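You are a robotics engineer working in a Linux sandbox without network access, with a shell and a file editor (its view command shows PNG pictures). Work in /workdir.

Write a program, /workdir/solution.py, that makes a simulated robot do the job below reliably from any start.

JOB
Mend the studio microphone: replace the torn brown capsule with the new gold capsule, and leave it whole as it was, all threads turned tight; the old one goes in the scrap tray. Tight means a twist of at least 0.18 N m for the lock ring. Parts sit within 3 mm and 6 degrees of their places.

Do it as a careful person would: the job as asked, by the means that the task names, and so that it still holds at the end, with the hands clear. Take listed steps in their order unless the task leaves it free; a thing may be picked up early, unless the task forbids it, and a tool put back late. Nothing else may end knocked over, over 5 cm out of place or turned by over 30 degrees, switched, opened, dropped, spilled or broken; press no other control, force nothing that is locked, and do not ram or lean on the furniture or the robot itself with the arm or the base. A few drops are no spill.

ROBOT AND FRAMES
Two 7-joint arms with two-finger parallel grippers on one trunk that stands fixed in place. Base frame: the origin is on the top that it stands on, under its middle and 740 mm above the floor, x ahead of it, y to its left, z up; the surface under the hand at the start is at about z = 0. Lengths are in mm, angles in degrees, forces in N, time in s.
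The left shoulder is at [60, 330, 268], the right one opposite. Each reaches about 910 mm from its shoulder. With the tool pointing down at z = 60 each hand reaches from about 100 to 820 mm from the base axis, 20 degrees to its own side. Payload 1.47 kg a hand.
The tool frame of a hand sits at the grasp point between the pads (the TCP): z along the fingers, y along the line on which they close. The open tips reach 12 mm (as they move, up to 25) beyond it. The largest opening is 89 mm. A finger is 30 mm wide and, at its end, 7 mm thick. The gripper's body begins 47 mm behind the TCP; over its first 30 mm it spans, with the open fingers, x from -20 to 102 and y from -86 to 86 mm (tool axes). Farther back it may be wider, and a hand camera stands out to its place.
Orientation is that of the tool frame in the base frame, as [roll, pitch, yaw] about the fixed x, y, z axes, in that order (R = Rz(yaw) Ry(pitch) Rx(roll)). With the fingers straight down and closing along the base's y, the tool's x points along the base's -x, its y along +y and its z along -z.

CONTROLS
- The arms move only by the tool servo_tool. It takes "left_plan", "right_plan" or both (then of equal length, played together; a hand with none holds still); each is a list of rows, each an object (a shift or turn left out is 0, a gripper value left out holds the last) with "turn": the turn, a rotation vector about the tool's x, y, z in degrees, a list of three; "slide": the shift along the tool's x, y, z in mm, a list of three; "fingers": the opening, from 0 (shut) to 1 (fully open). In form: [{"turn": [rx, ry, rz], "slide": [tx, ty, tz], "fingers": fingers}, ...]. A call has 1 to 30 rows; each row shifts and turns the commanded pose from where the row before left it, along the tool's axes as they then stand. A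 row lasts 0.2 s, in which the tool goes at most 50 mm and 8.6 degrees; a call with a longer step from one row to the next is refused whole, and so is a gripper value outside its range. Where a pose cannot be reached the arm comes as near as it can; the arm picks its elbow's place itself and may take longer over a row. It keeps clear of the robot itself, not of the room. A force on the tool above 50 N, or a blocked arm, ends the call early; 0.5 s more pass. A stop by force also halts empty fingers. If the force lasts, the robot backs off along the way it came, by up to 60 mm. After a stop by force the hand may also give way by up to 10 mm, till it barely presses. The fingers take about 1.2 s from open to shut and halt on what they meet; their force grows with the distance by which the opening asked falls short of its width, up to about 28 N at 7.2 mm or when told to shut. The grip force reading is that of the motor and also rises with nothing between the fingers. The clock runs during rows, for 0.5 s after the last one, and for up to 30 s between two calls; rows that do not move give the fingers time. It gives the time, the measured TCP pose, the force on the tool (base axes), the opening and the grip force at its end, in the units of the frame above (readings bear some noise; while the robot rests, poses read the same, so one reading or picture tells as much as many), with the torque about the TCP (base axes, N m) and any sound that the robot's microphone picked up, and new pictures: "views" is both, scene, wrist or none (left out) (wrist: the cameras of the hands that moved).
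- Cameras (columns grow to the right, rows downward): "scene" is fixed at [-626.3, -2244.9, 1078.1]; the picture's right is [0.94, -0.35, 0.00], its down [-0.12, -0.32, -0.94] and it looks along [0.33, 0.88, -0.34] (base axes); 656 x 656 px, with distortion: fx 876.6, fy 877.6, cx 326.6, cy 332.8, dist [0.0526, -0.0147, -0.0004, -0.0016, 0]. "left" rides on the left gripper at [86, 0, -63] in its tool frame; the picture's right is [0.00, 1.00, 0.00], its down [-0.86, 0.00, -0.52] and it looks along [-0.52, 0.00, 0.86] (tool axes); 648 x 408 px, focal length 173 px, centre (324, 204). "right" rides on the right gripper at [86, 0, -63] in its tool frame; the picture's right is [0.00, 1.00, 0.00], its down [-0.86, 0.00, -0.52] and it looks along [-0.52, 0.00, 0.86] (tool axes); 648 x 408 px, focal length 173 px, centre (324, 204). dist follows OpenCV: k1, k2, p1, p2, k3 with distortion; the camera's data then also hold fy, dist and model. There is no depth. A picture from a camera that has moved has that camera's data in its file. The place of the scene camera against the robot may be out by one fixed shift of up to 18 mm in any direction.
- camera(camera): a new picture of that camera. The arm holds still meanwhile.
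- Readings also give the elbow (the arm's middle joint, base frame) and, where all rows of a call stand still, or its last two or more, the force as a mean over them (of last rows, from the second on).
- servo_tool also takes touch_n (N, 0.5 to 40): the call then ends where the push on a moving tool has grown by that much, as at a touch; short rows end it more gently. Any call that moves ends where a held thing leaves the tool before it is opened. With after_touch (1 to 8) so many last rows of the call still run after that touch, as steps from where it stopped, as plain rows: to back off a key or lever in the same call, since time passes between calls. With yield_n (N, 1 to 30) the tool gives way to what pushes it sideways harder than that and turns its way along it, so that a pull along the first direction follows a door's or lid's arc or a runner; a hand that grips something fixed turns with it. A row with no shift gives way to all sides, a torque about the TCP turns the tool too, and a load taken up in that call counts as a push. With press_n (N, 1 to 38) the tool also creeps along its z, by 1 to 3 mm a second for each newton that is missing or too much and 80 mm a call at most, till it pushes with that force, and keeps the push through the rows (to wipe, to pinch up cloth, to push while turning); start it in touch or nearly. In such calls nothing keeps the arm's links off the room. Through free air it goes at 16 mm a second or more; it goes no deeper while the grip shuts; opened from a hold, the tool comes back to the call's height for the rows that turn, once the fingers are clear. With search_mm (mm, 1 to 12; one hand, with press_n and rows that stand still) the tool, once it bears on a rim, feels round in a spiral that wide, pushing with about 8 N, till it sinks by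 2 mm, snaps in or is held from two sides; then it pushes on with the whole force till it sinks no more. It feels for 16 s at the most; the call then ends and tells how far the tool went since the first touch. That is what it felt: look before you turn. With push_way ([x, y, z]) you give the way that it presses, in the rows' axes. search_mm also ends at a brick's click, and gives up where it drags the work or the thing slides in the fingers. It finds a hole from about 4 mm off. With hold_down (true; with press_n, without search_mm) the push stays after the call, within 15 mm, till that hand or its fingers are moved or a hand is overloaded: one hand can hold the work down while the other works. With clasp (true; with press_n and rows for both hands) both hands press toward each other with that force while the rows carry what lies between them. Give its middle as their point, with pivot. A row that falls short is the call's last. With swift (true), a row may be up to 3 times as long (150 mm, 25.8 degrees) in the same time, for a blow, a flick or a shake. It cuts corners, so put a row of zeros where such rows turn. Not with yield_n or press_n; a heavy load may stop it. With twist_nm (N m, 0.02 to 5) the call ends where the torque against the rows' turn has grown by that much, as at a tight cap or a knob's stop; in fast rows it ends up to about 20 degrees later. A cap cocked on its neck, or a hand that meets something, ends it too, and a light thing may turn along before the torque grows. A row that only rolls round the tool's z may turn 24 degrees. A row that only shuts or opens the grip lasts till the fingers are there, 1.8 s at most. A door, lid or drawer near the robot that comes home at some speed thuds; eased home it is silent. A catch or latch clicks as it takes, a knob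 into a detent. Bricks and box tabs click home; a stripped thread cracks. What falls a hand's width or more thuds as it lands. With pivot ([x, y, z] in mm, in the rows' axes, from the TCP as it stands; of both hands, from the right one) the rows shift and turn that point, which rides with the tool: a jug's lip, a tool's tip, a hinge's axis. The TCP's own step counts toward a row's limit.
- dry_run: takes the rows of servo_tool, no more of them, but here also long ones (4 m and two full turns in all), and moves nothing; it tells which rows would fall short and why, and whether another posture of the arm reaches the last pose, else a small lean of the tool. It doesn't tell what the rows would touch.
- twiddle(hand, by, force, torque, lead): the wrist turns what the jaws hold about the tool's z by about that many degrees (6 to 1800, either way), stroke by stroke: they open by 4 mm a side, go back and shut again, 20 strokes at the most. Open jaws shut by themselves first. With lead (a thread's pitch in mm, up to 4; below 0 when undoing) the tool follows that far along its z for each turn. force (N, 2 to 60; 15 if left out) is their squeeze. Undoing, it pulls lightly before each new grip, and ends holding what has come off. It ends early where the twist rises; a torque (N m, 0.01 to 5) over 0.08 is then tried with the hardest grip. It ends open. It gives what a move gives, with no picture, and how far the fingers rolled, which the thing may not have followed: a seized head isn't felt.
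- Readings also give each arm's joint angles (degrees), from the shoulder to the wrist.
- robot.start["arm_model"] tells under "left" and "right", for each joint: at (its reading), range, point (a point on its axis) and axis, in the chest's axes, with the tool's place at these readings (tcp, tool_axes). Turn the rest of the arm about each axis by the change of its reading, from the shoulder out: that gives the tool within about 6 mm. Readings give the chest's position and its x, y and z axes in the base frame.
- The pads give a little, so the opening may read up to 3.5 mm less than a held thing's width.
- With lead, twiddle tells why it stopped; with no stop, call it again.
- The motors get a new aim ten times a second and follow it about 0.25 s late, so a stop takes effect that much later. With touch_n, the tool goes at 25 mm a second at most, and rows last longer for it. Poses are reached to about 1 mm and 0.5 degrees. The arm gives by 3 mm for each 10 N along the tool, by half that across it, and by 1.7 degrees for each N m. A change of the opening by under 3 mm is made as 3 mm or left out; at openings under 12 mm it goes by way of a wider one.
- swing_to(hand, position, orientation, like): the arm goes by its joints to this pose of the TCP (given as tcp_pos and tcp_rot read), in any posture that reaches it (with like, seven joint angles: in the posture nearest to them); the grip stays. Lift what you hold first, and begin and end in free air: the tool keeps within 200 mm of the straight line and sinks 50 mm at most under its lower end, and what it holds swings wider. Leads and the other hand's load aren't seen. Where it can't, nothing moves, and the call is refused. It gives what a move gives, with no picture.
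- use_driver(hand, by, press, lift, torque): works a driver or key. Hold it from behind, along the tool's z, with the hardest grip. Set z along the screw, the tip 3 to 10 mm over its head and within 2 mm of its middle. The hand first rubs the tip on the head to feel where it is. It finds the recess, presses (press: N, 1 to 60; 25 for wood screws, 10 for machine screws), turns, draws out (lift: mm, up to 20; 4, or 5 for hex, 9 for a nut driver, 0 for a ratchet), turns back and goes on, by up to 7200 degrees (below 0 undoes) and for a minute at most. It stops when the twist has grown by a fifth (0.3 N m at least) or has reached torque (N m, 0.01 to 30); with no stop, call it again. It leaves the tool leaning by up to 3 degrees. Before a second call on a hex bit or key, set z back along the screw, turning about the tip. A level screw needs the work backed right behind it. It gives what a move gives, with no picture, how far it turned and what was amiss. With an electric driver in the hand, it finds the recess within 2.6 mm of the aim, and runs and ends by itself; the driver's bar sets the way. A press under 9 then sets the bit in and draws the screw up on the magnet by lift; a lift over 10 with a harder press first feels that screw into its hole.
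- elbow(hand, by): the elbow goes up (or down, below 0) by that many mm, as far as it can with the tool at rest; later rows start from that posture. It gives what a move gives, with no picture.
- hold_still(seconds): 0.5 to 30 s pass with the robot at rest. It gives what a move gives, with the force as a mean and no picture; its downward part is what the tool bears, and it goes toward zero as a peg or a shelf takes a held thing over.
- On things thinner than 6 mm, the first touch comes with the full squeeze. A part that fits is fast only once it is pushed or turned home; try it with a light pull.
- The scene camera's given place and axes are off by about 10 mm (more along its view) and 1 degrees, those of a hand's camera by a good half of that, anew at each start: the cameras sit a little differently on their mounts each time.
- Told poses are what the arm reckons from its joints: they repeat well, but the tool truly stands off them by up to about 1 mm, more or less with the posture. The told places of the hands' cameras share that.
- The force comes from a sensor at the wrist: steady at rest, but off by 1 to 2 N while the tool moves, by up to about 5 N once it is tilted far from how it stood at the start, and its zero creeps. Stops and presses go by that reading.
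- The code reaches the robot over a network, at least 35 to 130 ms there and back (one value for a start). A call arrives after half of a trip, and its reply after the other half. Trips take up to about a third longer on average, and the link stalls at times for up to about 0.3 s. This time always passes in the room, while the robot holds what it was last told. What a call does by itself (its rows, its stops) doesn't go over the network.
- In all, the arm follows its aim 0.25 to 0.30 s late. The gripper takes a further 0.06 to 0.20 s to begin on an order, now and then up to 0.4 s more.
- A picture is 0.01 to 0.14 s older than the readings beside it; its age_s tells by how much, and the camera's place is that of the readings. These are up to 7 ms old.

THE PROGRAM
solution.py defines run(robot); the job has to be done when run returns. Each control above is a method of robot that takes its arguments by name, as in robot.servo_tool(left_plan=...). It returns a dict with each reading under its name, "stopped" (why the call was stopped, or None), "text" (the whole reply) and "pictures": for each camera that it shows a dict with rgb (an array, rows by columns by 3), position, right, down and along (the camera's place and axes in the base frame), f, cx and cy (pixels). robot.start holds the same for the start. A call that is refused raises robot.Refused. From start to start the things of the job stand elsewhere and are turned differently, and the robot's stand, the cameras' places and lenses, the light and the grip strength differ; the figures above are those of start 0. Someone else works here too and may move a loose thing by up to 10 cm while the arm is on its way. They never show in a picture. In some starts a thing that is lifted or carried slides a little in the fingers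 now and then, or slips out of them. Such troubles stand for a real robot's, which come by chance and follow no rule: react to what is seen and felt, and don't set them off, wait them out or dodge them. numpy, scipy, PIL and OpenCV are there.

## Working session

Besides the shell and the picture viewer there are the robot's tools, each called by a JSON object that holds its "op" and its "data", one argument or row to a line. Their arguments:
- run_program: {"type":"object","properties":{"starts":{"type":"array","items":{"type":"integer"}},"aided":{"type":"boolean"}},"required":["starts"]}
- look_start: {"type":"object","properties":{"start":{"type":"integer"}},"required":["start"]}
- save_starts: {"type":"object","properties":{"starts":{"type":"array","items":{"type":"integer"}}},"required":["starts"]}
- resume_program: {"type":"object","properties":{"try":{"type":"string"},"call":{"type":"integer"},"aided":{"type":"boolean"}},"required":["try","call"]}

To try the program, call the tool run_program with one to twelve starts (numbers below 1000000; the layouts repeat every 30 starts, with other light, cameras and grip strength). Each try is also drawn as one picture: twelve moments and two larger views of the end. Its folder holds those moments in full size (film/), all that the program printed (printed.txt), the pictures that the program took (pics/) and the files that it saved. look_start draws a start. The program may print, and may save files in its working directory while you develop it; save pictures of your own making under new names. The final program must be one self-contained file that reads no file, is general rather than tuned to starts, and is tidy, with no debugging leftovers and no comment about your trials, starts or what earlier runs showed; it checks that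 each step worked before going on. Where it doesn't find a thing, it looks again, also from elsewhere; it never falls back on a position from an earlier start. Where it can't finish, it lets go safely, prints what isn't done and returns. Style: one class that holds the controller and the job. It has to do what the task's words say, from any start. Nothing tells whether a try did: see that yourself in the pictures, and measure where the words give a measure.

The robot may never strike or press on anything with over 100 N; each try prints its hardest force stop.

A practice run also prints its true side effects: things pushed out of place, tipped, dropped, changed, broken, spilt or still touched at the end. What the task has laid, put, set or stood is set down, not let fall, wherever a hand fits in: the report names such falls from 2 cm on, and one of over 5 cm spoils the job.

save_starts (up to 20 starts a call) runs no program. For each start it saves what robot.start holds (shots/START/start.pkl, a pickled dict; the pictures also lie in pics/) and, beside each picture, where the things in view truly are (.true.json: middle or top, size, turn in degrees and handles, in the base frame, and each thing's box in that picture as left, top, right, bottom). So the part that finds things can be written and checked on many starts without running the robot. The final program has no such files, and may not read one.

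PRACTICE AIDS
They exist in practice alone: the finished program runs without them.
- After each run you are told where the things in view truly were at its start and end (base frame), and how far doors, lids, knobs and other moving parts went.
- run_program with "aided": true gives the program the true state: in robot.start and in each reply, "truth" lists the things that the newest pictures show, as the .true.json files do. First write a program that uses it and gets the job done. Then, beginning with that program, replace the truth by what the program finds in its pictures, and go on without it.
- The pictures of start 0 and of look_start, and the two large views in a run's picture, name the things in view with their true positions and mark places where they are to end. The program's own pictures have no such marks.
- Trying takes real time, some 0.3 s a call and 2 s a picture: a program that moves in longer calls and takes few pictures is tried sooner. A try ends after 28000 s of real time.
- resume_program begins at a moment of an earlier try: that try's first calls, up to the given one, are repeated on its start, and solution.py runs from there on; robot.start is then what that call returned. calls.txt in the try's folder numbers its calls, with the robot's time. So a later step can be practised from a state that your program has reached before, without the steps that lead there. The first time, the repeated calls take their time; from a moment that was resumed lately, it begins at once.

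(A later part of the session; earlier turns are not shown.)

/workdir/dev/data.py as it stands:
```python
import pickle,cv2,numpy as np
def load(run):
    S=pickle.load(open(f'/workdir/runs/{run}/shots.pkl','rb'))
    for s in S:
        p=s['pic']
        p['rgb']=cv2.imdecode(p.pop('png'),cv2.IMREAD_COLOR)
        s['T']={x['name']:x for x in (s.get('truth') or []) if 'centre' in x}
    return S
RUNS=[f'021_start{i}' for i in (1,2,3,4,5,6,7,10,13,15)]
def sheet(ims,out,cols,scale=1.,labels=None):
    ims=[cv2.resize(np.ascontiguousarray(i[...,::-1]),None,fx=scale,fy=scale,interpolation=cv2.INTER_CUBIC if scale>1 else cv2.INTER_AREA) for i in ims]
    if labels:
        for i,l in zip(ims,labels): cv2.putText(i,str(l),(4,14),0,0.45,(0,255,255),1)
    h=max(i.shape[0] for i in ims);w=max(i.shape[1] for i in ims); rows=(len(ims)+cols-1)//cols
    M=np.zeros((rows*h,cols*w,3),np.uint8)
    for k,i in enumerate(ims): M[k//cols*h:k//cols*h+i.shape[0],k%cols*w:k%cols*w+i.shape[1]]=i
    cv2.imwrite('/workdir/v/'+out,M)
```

```bash
cd /workdir && cat dev/head.py dev/tail.py dev/e17.py; cat dev/dims3.py; cat runs/021_start1/log.txt | cut -c1-220 | head -120
```

```text
import numpy as np, cv2, pickle
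from scipy.spatial.transform import Rotation as Ro
np.set_printoptions(precision=1,suppress=True,linewidth=200)
DOWN=np.diag([-1.,1.,-1.])
def axes(yaw,pitch=0.): return Ro.from_euler('yz',[pitch,yaw],degrees=True).as_matrix()@DOWN
def at(xy,z): return np.array([xy[0],xy[1],z],float)
class Fail(Exception): pass
class J:
    def __init__(s,robot):
        s.r=robot; s.st=robot.start; s.shots=[]; s.truth={}; s.prev={}
        s.aim={h:s.pose(h) for h in('left','right')}; s.yaw=0.; s.pitch=0.; s.zero=np.zeros(6); s.heard=''
    def pose(s,h='right'):
        return np.array(s.st[h+'_tcp_pos'],float),Ro.from_euler('xyz',s.st[h+'_tcp_rot'],degrees=True).as_matrix()
    @property
    def p(s): return s.pose()[0]
    def wrench(s): return np.r_[s.st['right_ft_force'],s.st['right_moment']]-s.zero
    def log(s,t):
        w=s.wrench(); print(f"{s.st['clock']:.0f} {t}: p {s.p} F {w[:3]} M {np.round(w[3:]*100).astype(int)} w {s.st['right_gripper_width']} g {s.st['right_grasp_force']}")
    def tare(s):
        s.send([{}]*3); s.zero=s.zero+s.wrench()
    def send(s,rows,h='right',**k):
        s.n=getattr(s,'n',0)+1
        if s.n>500: raise Fail('budget')
        s.st=s.r.servo_tool(**{h+'_plan':rows},**k)
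        if s.st['stopped'] and 'passed its limit' in s.st['stopped']: print(s.st['stopped']); raise Fail('force')
        p0,R=s.aim[h]; p=p0
        for r in rows:
            p=p+R@np.array(r.get('slide',[0,0,0.])); R=R@Ro.from_rotvec(r.get('turn',[0,0,0]),degrees=True).as_matrix()
        stop=s.st['stopped']
        if stop and "row's line" in stop and np.linalg.norm(p-p0)>0:
            d=(p-p0)/np.linalg.norm(p-p0); p=p0+d*(d@(s.pose(h)[0]-p0))
        elif stop:
            p,R=s.pose(h)
            if 'torque' not in stop: print(' <%s %d>'%('L' if 'left the tool' in stop else stop[:60],s.p[2]),end='')
        elif 'out of reach' in s.st['text']:
            print(s.st['text'][:300]); raise Fail('reach')
        s.aim[h]=(p,R)
        extra=[x for x in s.st['text'].split('\n') if not any(x.startswith(k) for k in ('clock','left_','right_','chest','left joints','right joints','stopped in','head '))]
        if extra: print('   |',' | '.join(extra)[:300])
        s.heard=' '.join(extra)
        return stop
    def move(s,p=None,yaw=None,pitch=None,step=45,turn=8,still=0,**k):
        p0,R=s.aim['right']; p=p0 if p is None else np.array(p,float)
        y0=np.degrees(np.arctan2(-R[0,1],R[1,1])); q=s.pose()[0]
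        ref=np.degrees(np.arctan2(q[1]+330,q[0]-60))-180-s.st['right_joint angles'][6]
        y0+=360*round((ref-y0)/360)
        yaw=s.yaw if yaw is None else yaw; pitch=s.pitch if pitch is None else pitch
        n=max(1,int(np.ceil(max(np.linalg.norm(p-p0)/step,np.hypot(yaw-y0,pitch-s.pitch)/turn))))
        rows=[]
        for i in range(0 if turn>8.5 else 1,n+1):
            R1=axes(y0+(yaw-y0)*i/n,s.pitch+(pitch-s.pitch)*i/n)
            rv=Ro.from_matrix(R.T@R1).as_rotvec(degrees=True); sl=R.T@(p-p0)/n*(i>0)
            rows.append({'turn':[round(float(v),4) for v in rv],'slide':[round(float(v),4) for v in sl]}); R=R1
        rows+=[{}]*still; s.yaw,s.pitch=yaw,pitch
        for i in range(0,len(rows),30):
            stop=s.send(rows[i:i+30],**k)
            if stop:
                R=s.aim['right'][1]; y=np.degrees(np.arctan2(-R[0,1],R[1,1])); q=s.p
                ref=np.degrees(np.arctan2(q[1]+330,q[0]-60))-180-s.st['right_joint angles'][6]
                s.yaw=y+360*round((ref-y)/360)
                return stop
    def shift(s,d,**k): return s.move(s.aim['right'][0]+d,**k)
    def trim(s,p):
        for i in range(3):
            e=np.array(p)-s.p; e[2]=0
            if np.abs(e).max()<0.45: break
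            s.shift(e*0.8,step=5)
    def grip(s,w): return s.send([{'fingers':float(np.clip(w/89.,0,1))}])
    def look(s,tag,cam='right'):
        r=s.r.camera(camera=cam); pic=dict(r['pictures'][cam]); pic['png']=cv2.imencode('.png',pic.pop('rgb'))[1]
        s.shots.append({'tag':tag,'cam':cam,'pic':pic,'st':{k:v for k,v in s.st.items() if k not in('pictures','truth','arm_model')},'truth':r.get('truth')})
        for x in r.get('truth',[]):
            if 'centre' in x: s.truth[x['name']]=x
    def T(s,n): return np.array(s.truth[n]['centre'][:2],float) if n in s.truth else s.M
    def rel(s,n,t):
        x=s.truth[n]; print(f" {t}: {n} at {np.array(x['centre']).astype(int)} y {x['yaw']:.0f} t {x['tilt']} rel {np.array(x['centre'])-s.p}")
    def rmax(s,z): return 705-max(0,z-130)*0.32
    def travel(s,xy,z,H,yaw=0.):
        S=np.array([60.,-330.])
        def top(q): return min(H,130+(705-np.linalg.norm(q-S))/0.32)
        def inner(q): r=np.linalg.norm(q-S); return S+(q-S)*min(1,s.rmax(H)/r)
        a=s.aim['right'][0]; xy=np.array(xy,float)
        if a[2]<H-1:
            s.move(at(a,max(a[2],top(a[:2]))))
            if top(a[:2])<H: s.move(at(inner(a[:2]),H))
        s.move(at(inner(xy),H),yaw,0.)
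        if top(xy)<H: s.move(at(xy,max(z,top(xy))))
        s.move(at(xy,z))
    def lower(s,z,step=3,n=3.5):
        for _ in range(8):
            if not s.move(at(s.aim['right'][0],z),step=step,touch_n=n): return False
            s.shift([0,0,-2],still=2)
            if s.wrench()[2]>1.8:
                s.move(at(s.aim['right'][0],s.p[2])); return True
            if s.aim['right'][0][2]<=z: return False
    def feed(s,dz,done,n):
        lat=np.zeros(2); peak=0
        for i in range(n):
            F=s.wrench()[:3]
            lat=0.7*lat+0.25*F[:2] if abs(F[2])>1.5 else lat*0
            s.shift(np.r_[lat,dz],step=5,still=2); F=s.wrench()[:3]
            peak=max(peak,abs(F[2]))
            if done(F,peak): break
        return peak
    def pick(s,n,foot,off,wopen,w,H):
        s.travel(s.T(n),max(120,foot+off+(75 if n!='lock ring' else 40)) if foot<100 else H,H); s.grip(wopen); s.look('hover '+n)
        for k in range(3):
            q=s.T(n); e=np.linalg.norm(q-s.p[:2])
            if e<4: break
            print('MOVED',n,e); s.travel(q,s.p[2],H); s.look('hover '+n)
        s.move(at(q,s.aim['right'][0][2])); s.tare()
        if s.lower(foot+off,step=5,n=5): s.look('blocked'); s.rel(n,'blocked'); raise Fail('blocked '+n)
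        s.trim(at(q,0)); s.look('grasp '+n); s.grip(w)
        for k in range(4):
            if w<56 or 56.3<=s.st['right_gripper_width']<=57.3: break
            w+=56.8-s.st['right_gripper_width']; s.log('retry'); s.grip(62); s.grip(w)
        s.log('gripped '+n)
        s.shift([0,0,12],step=3); s.look('lifted '+n); s.rel(n,'lifted')
    def park(s,n,xy,off,wopen,H):
        s.travel(xy,12+off+25,H); s.look('carried '+n); s.rel(n,'carried'); s.tare()
        dz=s.p[2]-s.truth[n]['foot_top_z'][0]
        s.move(at(xy,12+dz+4),step=10)
        if n=='windscreen': s.shift([0,0,-5],step=2)
        else: s.lower(12+dz-5,step=1.5,n=3)
        s.grip(wopen); s.look('released '+n); s.rel(n,'parked')
    def place(s,n,top,seat,wopen,H):
        dz=s.p[2]-s.truth[n]['foot_top_z'][0]
        s.travel(s.M,top+dz+22,max(H,top+dz+22)); s.look('over '+n); s.rel(n,'over')
        M=s.T('studio microphone')
        if np.linalg.norm(M-s.M)>2: print('MOVED mic',M); s.M=M
        if n=='windscreen': s.grip(56.9); s.log('relaxed')
        dz=s.p[2]-s.truth[n]['foot_top_z'][0]; o=s.p[:2]-s.T(n); o[1]=0
        if abs(o[0])<1: o[0]=0
        s.move(at(s.M+o,top+dz+6)); s.trim(at(s.M+o,0)); s.look('entry '+n); s.tare()
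        s.lower(seat+dz-(2 if n!='windscreen' else 0),step=2.5,n=3.5); s.log('down '+n); s.look('down '+n)
        s.grip(wopen); s.look('seated '+n); s.rel(n,'seated')
    def centre(s):
        a=s.aim['right'][0]; y=s.aim['right'][1][:2,1]
        s.M=s.M+y*(y@(s.p[:2]-s.M))*0.8
    def hand(s,w):
        B=[(-16,16,w/2+13,-23),(-16,16,w/2+48,18),(-27,37,57,47),(37,112,20,56),(-62,-27,22,78),(-50,50,55,110)]
        P=[]
        for x0,x1,y,z in B:
            X,Y=np.meshgrid(np.linspace(x0,x1,int((x1-x0)/12)+2),np.linspace(-y,y,int(y/6)+2)); P.append(np.c_[X.ravel(),Y.ravel(),-z+0*X.ravel()])
        return np.vstack(P)
    def clear(s,p,R,w,obs):
        P=p+s.hand(w)@R.T
        return min(np.maximum(np.linalg.norm(P[:,:2]-q,axis=1)-r,P[:,2]-top).min() for q,r,top in obs)
    def plan(s):
        M=s.M; T=s.T('scrap tray'); C=s.T('new gold capsule')
        obs=[(M,29,235),(M,60,28),(T+[0,15],50,34),(T-[0,15],50,34),(C,18,65),(M+[75,200],18,31)]; hands=[(at(C,57),48)]
        spots={}
        for n,r,h,z,w in(('windscreen',29,73,45,80),('lock ring',29,16,39,74),('head basket',25,66,45,62),('inner screen',19,56,43,57)):
            best=None
            for dx in np.arange(-100,101,20.):
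                for dy in np.arange(-220,221,20.):
                    q=M+[dx,dy]; d=np.linalg.norm(q-[60,-330])
                    if not 240<d<660 or np.linalg.norm(q-[60,330])<215: continue
                    c=min([s.clear(at(q,z),DOWN,w,obs)]+[s.clear(a,DOWN,b,[(q,r,12+h)]) for a,b in hands]+[np.linalg.norm(q-o)-r-ro for o,ro,_ in obs])
                    sc=min(c,26)-0.02*np.hypot(dx,dy)
                    if best is None or sc>best[0]: best=(sc,q,c)
            spots[n]=best[1]; obs.append((best[1],r,12+h)); hands.append((at(best[1],z),w)); print(n,best[1]-M,round(best[2]))
        return spots
    def go(s,p,**k):
        for i in range(6):
            stop=s.move(p,**k)
            if not stop or 'left the tool' not in stop: return stop
    def stow(s):
        p,R=s.aim['left']; S=np.array([60,330,0.]); v=p-S; a=np.degrees(np.arctan2(v[1],v[0])); n=int(abs(65-a)/5)+1; rows=[]
        for i in range(n):
            Q=Ro.from_euler('z',(65-a)/n,degrees=True).as_matrix(); v1=Q@v
            rows.append({'slide':list(map(float,R.T@(v1-v))),'turn':list(map(float,R.T@[0,0,(65-a)/n]))}); v=v1; R=Q@R
        s.send(rows,'left'); s.look('first'); s.M=s.T('studio microphone')

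def run(robot):
    j=J(robot)
    import contextlib,traceback
    with open('log.txt','w') as f, contextlib.redirect_stdout(f):
        try: j.run()
        except Exception as e: print('FAIL',traceback.format_exc()[-600:])
        finally: pickle.dump(j.shots,open('shots.pkl','wb'))
    def run(s):
        s.stow(); M=s.M; n='windscreen'; P=M+[-100,-80]
        def r(t):
            s.look(t); x=s.truth[n]; d=np.array(x['centre'])-s.p
            print(f" {t}[{d[0]:.1f} {d[1]:.1f} {d[2]:.1f} t{x['tilt']} y{x['yaw']:.0f} z{x['centre'][2]:.0f}]",end='')
            if t not in('seated',) and (np.abs(d[:2]).max()>7 or d[2]<-14 or x['tilt']>8): raise Fail('lost')
        k0=int(abs(s.p[0]*10))%3
        s.move(at(M,280))
        for k in range(4):
            M=s.T('studio microphone')
            s.grip(76); s.move(at(M,195),step=20); s.trim(at(M,0)); s.tare(); s.grip(56.4); s.send([{}]*2)
            print('CYCLE',k,end='')
            s.go(at(M,265),step=5); r('off')
            s.go(at(P,265),step=20); s.go(at(P,70),step=20); r('carried')
            dz=s.p[2]-s.truth[n]['foot_top_z'][0]
            s.go(at(P,12+dz-1),step=4); s.grip(76); r('parked')
            q=s.T(n); s.move(at(q,45)); s.trim(at(q,0))
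            var=(k+k0)%3; s.grip([56.4,55.3,52.5][var]); s.send([{}]*2); print('\nBACK',var,end='')
            s.go(at(q,60),step=4); s.go(at(q,273),step=20); s.go(at(M,273),step=20)
            if var==2: s.grip(56.6)
            r('over'); M=s.T('studio microphone')
            dz=s.p[2]-s.truth[n]['foot_top_z'][0]; o=s.p[:2]-s.T(n); o[1]=0
            if abs(o[0])<1: o[0]=0
            s.go(at(M+o,218+dz+6)); s.trim(at(M+o,0)); s.tare()
            stop=s.go(at(M+o,163+dz),step=2.5,touch_n=3.5)
            s.send([{}]*2); print(' stop',bool(stop),'z',s.p[2]-dz,'F',s.wrench()[:3],end=''); r('down'); s.grip(76); r('seated'); print()
            if s.truth[n]['centre'][2]>201: raise Fail('not seated')
        s.move(at(M,280)); s.look('end')
from dims import *
def disc(r,x0,x1,z):
    P=lathe([(r,x0),(r,x1)]); return np.c_[P[:,2],P[:,0],P[:,1]+z]
import vis,dims as dd
dd.fingers=lambda v:[]
cs=cases(['over new gold capsule'],'new gold capsule')
# foot from the face first
out=[]
for v,cam,c,g in cs:
    vis.fingers=lambda v:[]
    x,q,n,obs=fit([v],[[(disc(10.9,-4.2,-4.2,29.3),-WOOD)]],[cam,np.r_[c,0,0,0]],[[0]*6,[3,3,3,0,0,0]],(4,2,2))
    print(x[1,:3]-c,x[1,:3]-v.p,q)
    if v.T['new gold capsule']['tilt']<1: out.append((v,cam,x[1,:3],g))
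dims('saddle',lambda p:box(-p[0],p[0],-p[1],p[1],p[2],17),[4,6.5,9],out,None,lambda v,c:[disc(14,-4,4,29.3)+c,box(-1.5,1.5,-4,4,0,9)+c],show='a.png',reaches=(3,2,2))
dims('blade',lambda p:box(-1.5,1.5,-p[0],p[0],p[1],9),[4,0],out,None,lambda v,c:[box(-4,4,-6.5,6.5,9,17)+c],show='b.png',reaches=(3,2,2))
dims('foam',lambda p:lathe([(p[0],0),(p[0],p[1]),(p[2],62),(p[3],66),(p[4],70),(p[5],73)]),[28.7,55,28,25,17,5],cases(['cal','hover windscreen','hover ring','end'],'windscreen'),None,show='c.png')
dims('tray',lambda p:np.vstack([box(-p[0],p[0],-p[1]+6,p[1]-6,22,22),box(-p[0]+6,p[0]-6,-p[1],p[1],22,22),box(-p[2],p[2],-p[3],p[3],0,0)]),[42.5,50,38,46],cases(['cal','over tray','hover ring'],'scrap tray'),np.array([-.7,.7,0]),lambda v,c:[lathe([(31,0),(31,226)],24)+c+[-75,190,0]]+fingers(v),show='d.png')
windscreen [-100.  -80.] 27
lock ring [-100.   80.] 27
head basket [100.  80.] 27
inner screen [ -20. -180.] 26
31 retry: p [305.   80.  195.5] F [ 0.1 -0.4 -0.2] M [ 6  0 -1] w 57.7 g 0.8
   STOP stopped in row 1 (right hand): the held thing left the tool; the commanded pose is now the measured one
34 gripped windscreen: p [304.8  79.8 195.3] F [ 0.1 -0.6 -0.1] M [ 5  0 -1] w 57.7 g 4.0
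 lifted: windscreen at [305  80 210] y -90 t 0 rel [0.2 0.  2.6]
 off: windscreen at [305  80 263] y -89 t 1 rel [ 0.5  0.4 -0.2]
 tightened: windscreen at [306  80 261] y -89 t 1 rel [ 1.5  0.1 -1.4]
 carried: windscreen at [206  -1  69] y -89 t 1 rel [ 1.6 -0.3 -1.1]
 parked: windscreen at [206  -1  49] y -89 t 0 rel [ 1.2 -0.5 -0.5]
62 palm: p [305.1  80.  171.8] F [-0.8 -0.9  0.5] M [ 3 -6 -3] w 70.3 g 0.1
72 breakaway -0.20: p [304.7  80.1 173.1] F [-0.4  0.2 -0.2] M [-2 -3  0] w 57.7 g 26.5
127 free after 1170+20: p [304.9  79.6 178.8] F [-0.3  0.  -0.6] M [ 1 -6 -2] w 57.7 g 26.9
 free: lock ring at [305  80 159] y 1 t 0 rel [  0.1   0.4 -19.8]
 carried: lock ring at [205 160  47] y -180 t 0 rel [  0.3  -0.2 -19.9]
 parked: lock ring at [206 160  20] y -180 t 0 rel [  0.4   0.  -19.5]
158 gripped head basket: p [305.4  80.1 184.8] F [ 0.3 -0.2  0.1] M [ 3  3 -1] w 41.6 g 26.2
 lifted: head basket at [305  80 197] y -90 t 0 rel [-0.2  0.1  0.1]
 carried: head basket at [404 160  70] y -90 t 0 rel [-0.5 -0.2  0.4]
 parked: head basket at [404 160  45] y -90 t 0 rel [-0.9 -0.4  0. ]
188 gripped inner screen: p [305.2  80.2 182.5] F [-0.1  0.   0.4] M [-1 -1  0] w 36.8 g 26.9
 lifted: inner screen at [305  80 192] y -90 t 0 rel [ 0.  -0.1 -2.3]
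 carried: inner screen at [ 285 -100   66] y -90 t 0 rel [-0.8  0.  -2. ]
 parked: inner screen at [ 285 -100   40] y -90 t 0 rel [-0.6 -0.5 -2.2]
220 pull: p [304.7  79.8 193.8] F [  0.9  -1.7 -10.7] M [-1 -4 -9] w 27.6 g 27.8
222 pull: p [304.7  79.7 193.8] F [  1.3   1.4 -14.6] M [  7  -3 -20] w 27.6 g 28.1
223 pull: p [304.7  79.8 193.8] F [ -0.9  -0.6 -15. ] M [  7   0 -21] w 27.6 g 27.3
   | heard: pop
PULL 15.0 heard: pop
 pulled: torn brown capsule at [306  80 188] y -89 t 3 rel [  0.3  -0.5 -13.6]
 pulled: studio microphone at [305  80  90] y -90 t 0 rel [  -0.7   -0.5 -111.6]
 over tray: torn brown capsule at [ 379 -110  127] y -89 t 3 rel [ -0.5  -1.  -13.9]
 in tray: torn brown capsule at [ 389 -109   20] y -84 t 90 rel [-10.5   0.8 -90.5]
254 gripped new gold capsule: p [324.9 210.3  56.6] F [-0.4 -0.1  0.2] M [ 1 -4 -1] w 27.6 g 27.8
 lifted: new gold capsule at [325 209  56] y -90 t 0 rel [ -0.1  -0.5 -13.2]
 over: new gold capsule at [305  80 208] y -90 t 0 rel [  0.    0.  -12.9]
273 entered: p [305.1  80.  194.7] F [-0.2  0.2  2.4] M [-1 -4 -1] w 27.6 g 27.8
 down: new gold capsule at [305  80 182] y -90 t 0 rel [ -0.1   0.  -12.7]
 standing: new gold capsule at [305  80 182] y -90 t 0 rel [  0.8  -0.2 -50.3]
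   | heard: snap
PUSH 33.6 heard: snap
295 pushed: p [304.3  80.2 226.3] F [-0.6 -2.5 33.6] M [-22  -1   2] w 0.0 g 21.9
 seated: new gold capsule at [305  80 181] y -90 t 0 rel [  0.2  -0.2 -58.4]
310 gripped inner screen: p [ 284.5 -100.5   42.3] F [0.  0.1 0.3] M [-2 -1  1] w 36.8 g 27.8
 lifted: inner screen at [ 286 -101   53] y -90 t 0 rel [ 1.1 -0.6 -2. ]
 over: inner screen at [305  80 251] y -90 t 0 rel [ 0.3  0.1 -2.1]
328 down inner screen: p [304.7  79.8 182.6] F [ 0.  -0.1  0.5] M [ 0 -1 -1] w 36.8 g 28.0
 seated: inner screen at [305  80 180] y -90 t 0 rel [ 0.3  0.2 -2.5]
342 gripped head basket: p [404.1 159.9  44.9] F [-0.1  0.2  0. ] M [-3  0 -1] w 41.6 g 27.4
 lifted: head basket at [404 159  57] y -90 t 0 rel [ 0.  -0.5  0.7]
 over: head basket at [305  80 263] y -90 t 0 rel [ 0.2 -0.2  0.3]
360 down head basket: p [305.7  79.5 184.5] F [0.3 0.  1.3] M [-6  7  2] w 41.6 g 26.9
 seated: head basket at [306  80 185] y -90 t 0 rel [0.4 0.5 0.6]
376 gripped lock ring: p [206.6 159.6  38.7] F [ 0.  -0.2  0.4] M [ 0 -1 -2] w 57.7 g 27.7
 lifted: lock ring at [206 159  32] y -180 t 0 rel [ -0.3  -0.8 -18.9]
 over: lock ring at [303  80 248] y -180 t 0 rel [ -1.1   0.5 -17.9]
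394 down lock ring: p [306.1  80.2 175.2] F [-0.5  0.   1.3] M [-4  0 -2] w 57.7 g 26.9
 seated: lock ring at [305  80 157] y -180 t 0 rel [ -0.9   0.  -17.2]
406 stroke left 900 False: p [304.7  79.9 173.3] F [0.7 0.  3.4] M [-2  0  3] w 57.7 g 27.4
419 stroke left 630 False: p [304.6  80.  173.4] F [ 0.7 -0.1  3. ] M [1 0 3] w 57.7 g 27.0
432 stroke left 360 False: p [304.6  79.3 172.9] F [0.9 0.6 2.9] M [-2  7  2] w 57.7 g 27.2
450 stroke left 90 False: p [304.8  79.6 172.1] F [-0.3  0.3 -0.1] M [-1 -1  3] w 57.7 g 27.1
462 stroke left 73 True: p [304.3  79.8 173.2] F [0.  0.2 0. ] M [ 0  2 -6] w 57.7 g 26.9
   -17.3 0.14 173.2;   -17.7 0.12 173.2;   -18.1 0.15 173.2;   -18.5 0.18 173.2;   -18.9 0.2 173.2;   -19.3 0.21 173.2;   -19.7 0.25 173.2;   -20.1 0.22 173.2;   -20.5 0.27 173.2;   -20.9 0.32 173.2; tight: lock ring at 
 tight: head basket at [305  80 185] y -91 t 0 rel [ 0.9  0.  11.7]
488 gripped windscreen: p [206.1   0.4  45.5] F [-0.3  0.1  1. ] M [-2  2 -1] w 51.4 g 1.5
 lifted: windscreen at [205   0  60] y -89 t 0 rel [-0.8  0.   2.9]
 over: windscreen at [305  80 276] y -89 t 0 rel [-0.4 -0.3  2.6]
494 relaxed: p [305.5  80.4 273.4] F [-0.2  0.1 -0.7] M [ 0 -3 -1] w 57.0 g 1.1
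507 down windscreen: p [305.9  79.4 238.8] F [-5.9 -0.5 -0.6] M [ 2  9 -2] w 57.0 g 1.8
 seated: windscreen at [304  80 199] y -90 t 0 rel [ -1.8   0.4 -39.7]
 end: windscreen at [304  80 199] y -90 t 0 rel [  -3.7    0.3 -100.9]
 end: studio microphone at [305  80  90] y -90 t 0 rel [  -2.7    0.3 -209.9]
```

```bash
cd /workdir && cat > dev/show.py <<'E'
import sys; sys.path.insert(0,'/workdir/dev')
from data import *
S=load(sys.argv[1]); idx=eval(sys.argv[2]); 
sheet([S[i]['pic']['rgb'] for i in idx],'s.png',int(sys.argv[3]),float(sys.argv[4]),[f"{i} {S[i]['tag']}" for i in idx])
print([(i,s['tag']) for i,s in enumerate(S)])
E
python3 dev/show.py 021_start1 "[0,2,3,4,5,6,7,8,9,10,11,12]" 3 0.8; python3 -c "
import pickle
s=pickle.load(open('shots/0/start.pkl','rb')); print(s.keys()); print({k:(v if k!='rgb' else v.shape) for k,v in s['pictures']['right'].items()})"
```

```text
[(0, 'first'), (1, 'scene'), (2, 'cal'), (3, 'cal'), (4, 'cal'), (5, 'cal'), (6, 'cal'), (7, 'cal'), (8, 'hover windscreen'), (9, 'grasp windscreen'), (10, 'lifted windscreen'), (11, 'off'), (12, 'tightened'), (13, 'carried windscreen'), (14, 'released windscreen'), (15, 'hover ring'), (16, 'grasp ring'), (17, 'ring free'), (18, 'carried lock ring'), (19, 'released lock ring'), (20, 'hover head basket'), (21, 'grasp head basket'), (22, 'lifted head basket'), (23, 'carried head basket'), (24, 'released head basket'), (25, 'hover inner screen'), (26, 'grasp inner screen'), (27, 'lifted inner screen'), (28, 'carried inner screen'), (29, 'released inner screen'), (30, 'hover torn brown capsule'), (31, 'grasp torn brown capsule'), (32, 'pulled'), (33, 'over tray'), (34, 'released torn brown capsule'), (35, 'tray'), (36, 'hover new gold capsule'), (37, 'grasp new gold capsule'), (38, 'lifted new gold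 capsule'), (39, 'over new gold capsule'), (40, 'entry new gold capsule'), (41, 'down new gold capsule'), (42, 'push'), (43, 'seated new gold capsule'), (44, 'hover inner screen'), (45, 'grasp inner screen'), (46, 'lifted inner screen'), (47, 'over inner screen'), (48, 'entry inner screen'), (49, 'down inner screen'), (50, 'seated inner screen'), (51, 'hover head basket'), (52, 'grasp head basket'), (53, 'lifted head basket'), (54, 'over head basket'), (55, 'entry head basket'), (56, 'down head basket'), (57, 'seated head basket'), (58, 'hover lock ring'), (59, 'grasp lock ring'), (60, 'lifted lock ring'), (61, 'over lock ring'), (62, 'entry lock ring'), (63, 'down lock ring'), (64, 'seated lock ring'), (65, 'tight'), (66, 'hover windscreen'), (67, 'grasp windscreen'), (68, 'lifted windscreen'), (69, 'over windscreen'), (70, 'entry windscreen'), (71, 'down windscreen'), (72, 'seated windscreen'), (73, 'end')]
dict_keys(['stopped', 'text', 'clock', 'left_tcp_pos', 'left_tcp_rot', 'left_ft_force', 'left_moment', 'left_gripper_width', 'left_grasp_force', 'left_joint angles', 'left_elbow', 'right_tcp_pos', 'right_tcp_rot', 'right_ft_force', 'right_moment', 'right_gripper_width', 'right_grasp_force', 'right_joint angles', 'right_elbow', 'chest position', 'chest axes', 'pictures', 'arm_model'])
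{'position': array([296.4, -81.5, 462.5]), 'right': array([1.3e-03, 1.0e+00, 5.0e-04]), 'down': array([ 0.8565, -0.0013,  0.5162]), 'along': array([ 5.162e-01, -2.000e-04, -8.565e-01]), 'f': 173.0, 'cx': 324.0, 'cy': 204.0, 'age_s': 0.023, 'rgb': (408, 648, 3)}
```

View /workdir/v/s.png

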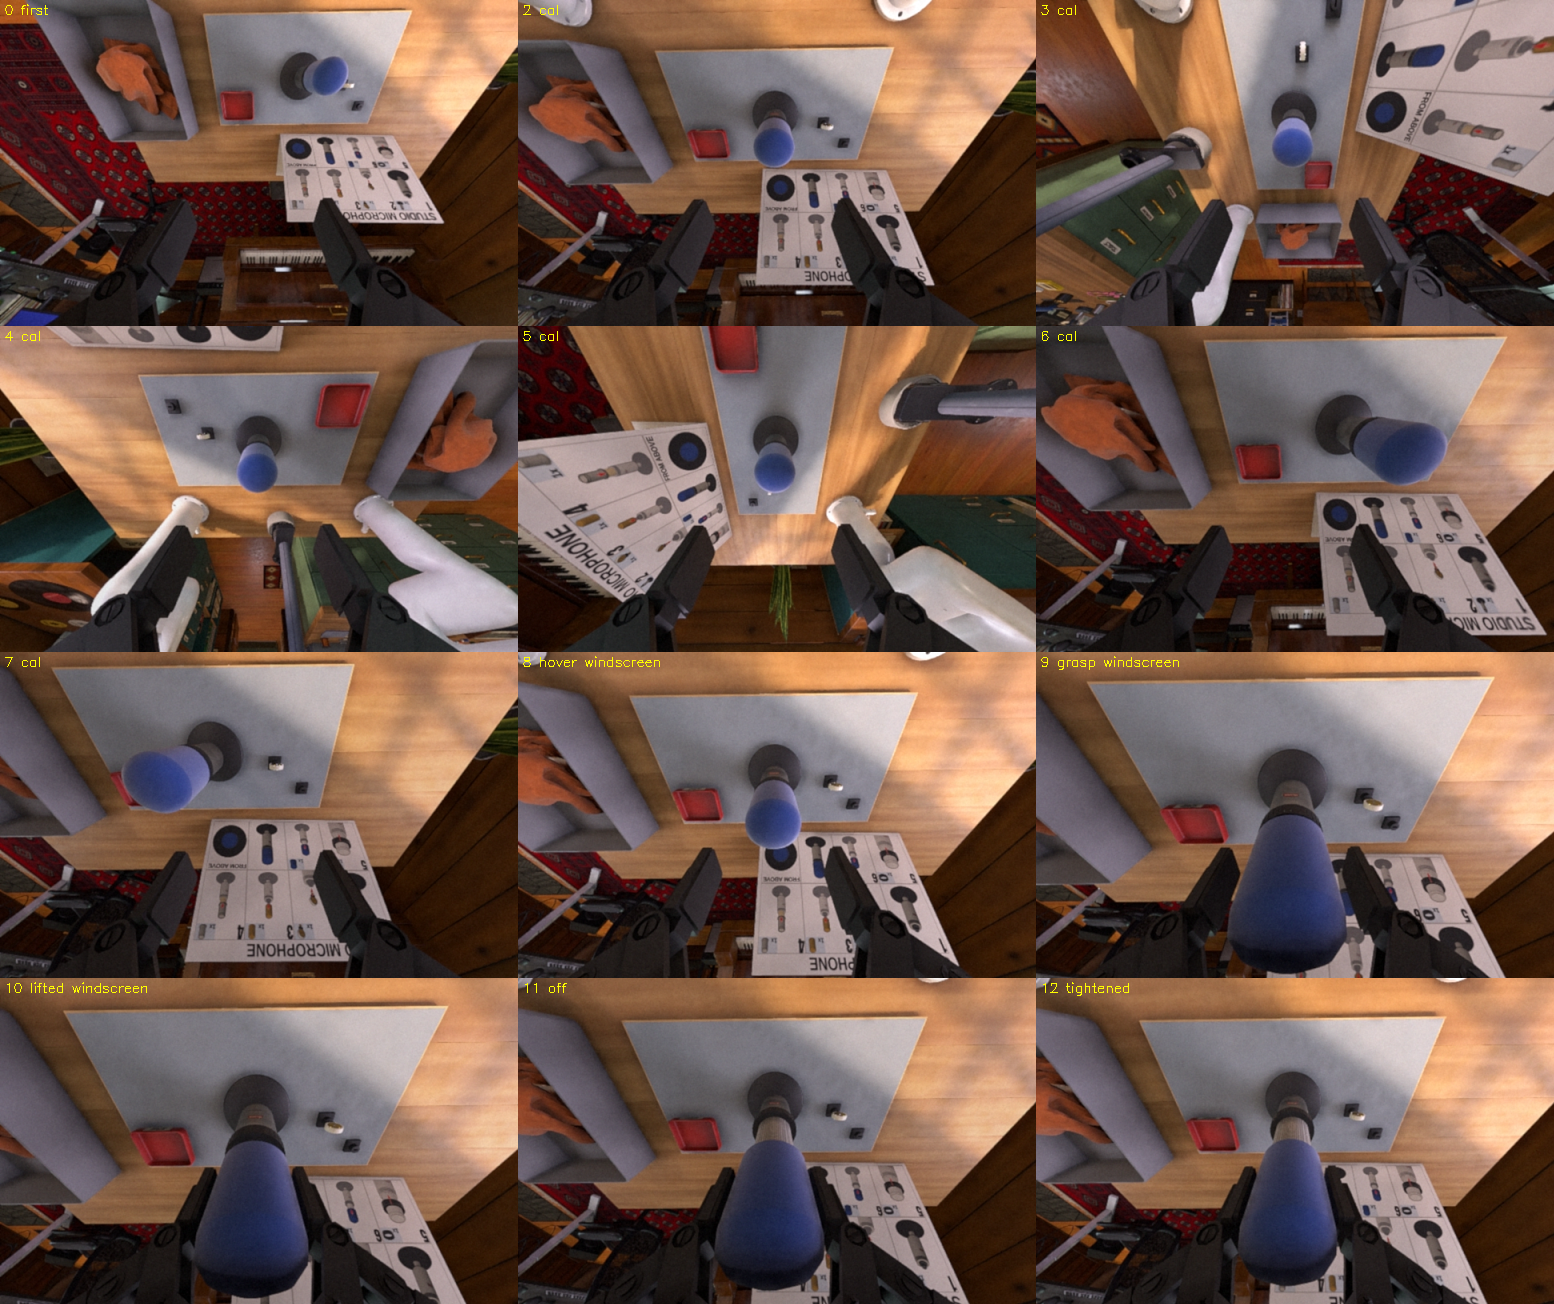

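```bash
cd /workdir && python3 dev/show.py 021_start1 "[13,14,15,16,17,18,19,20,22,23,24,25,27,28,30,31,32,33,34,35]" 4 0.7 >/dev/null; cp v/s.png v/s1.png;  python3 dev/show.py 021_start1 "[36,37,38,39,41,42,43,44,47,50,51,54,57,58,61,64,65,66,69,72]" 4 0.7 >/dev/null
```

```text
(no output)
```

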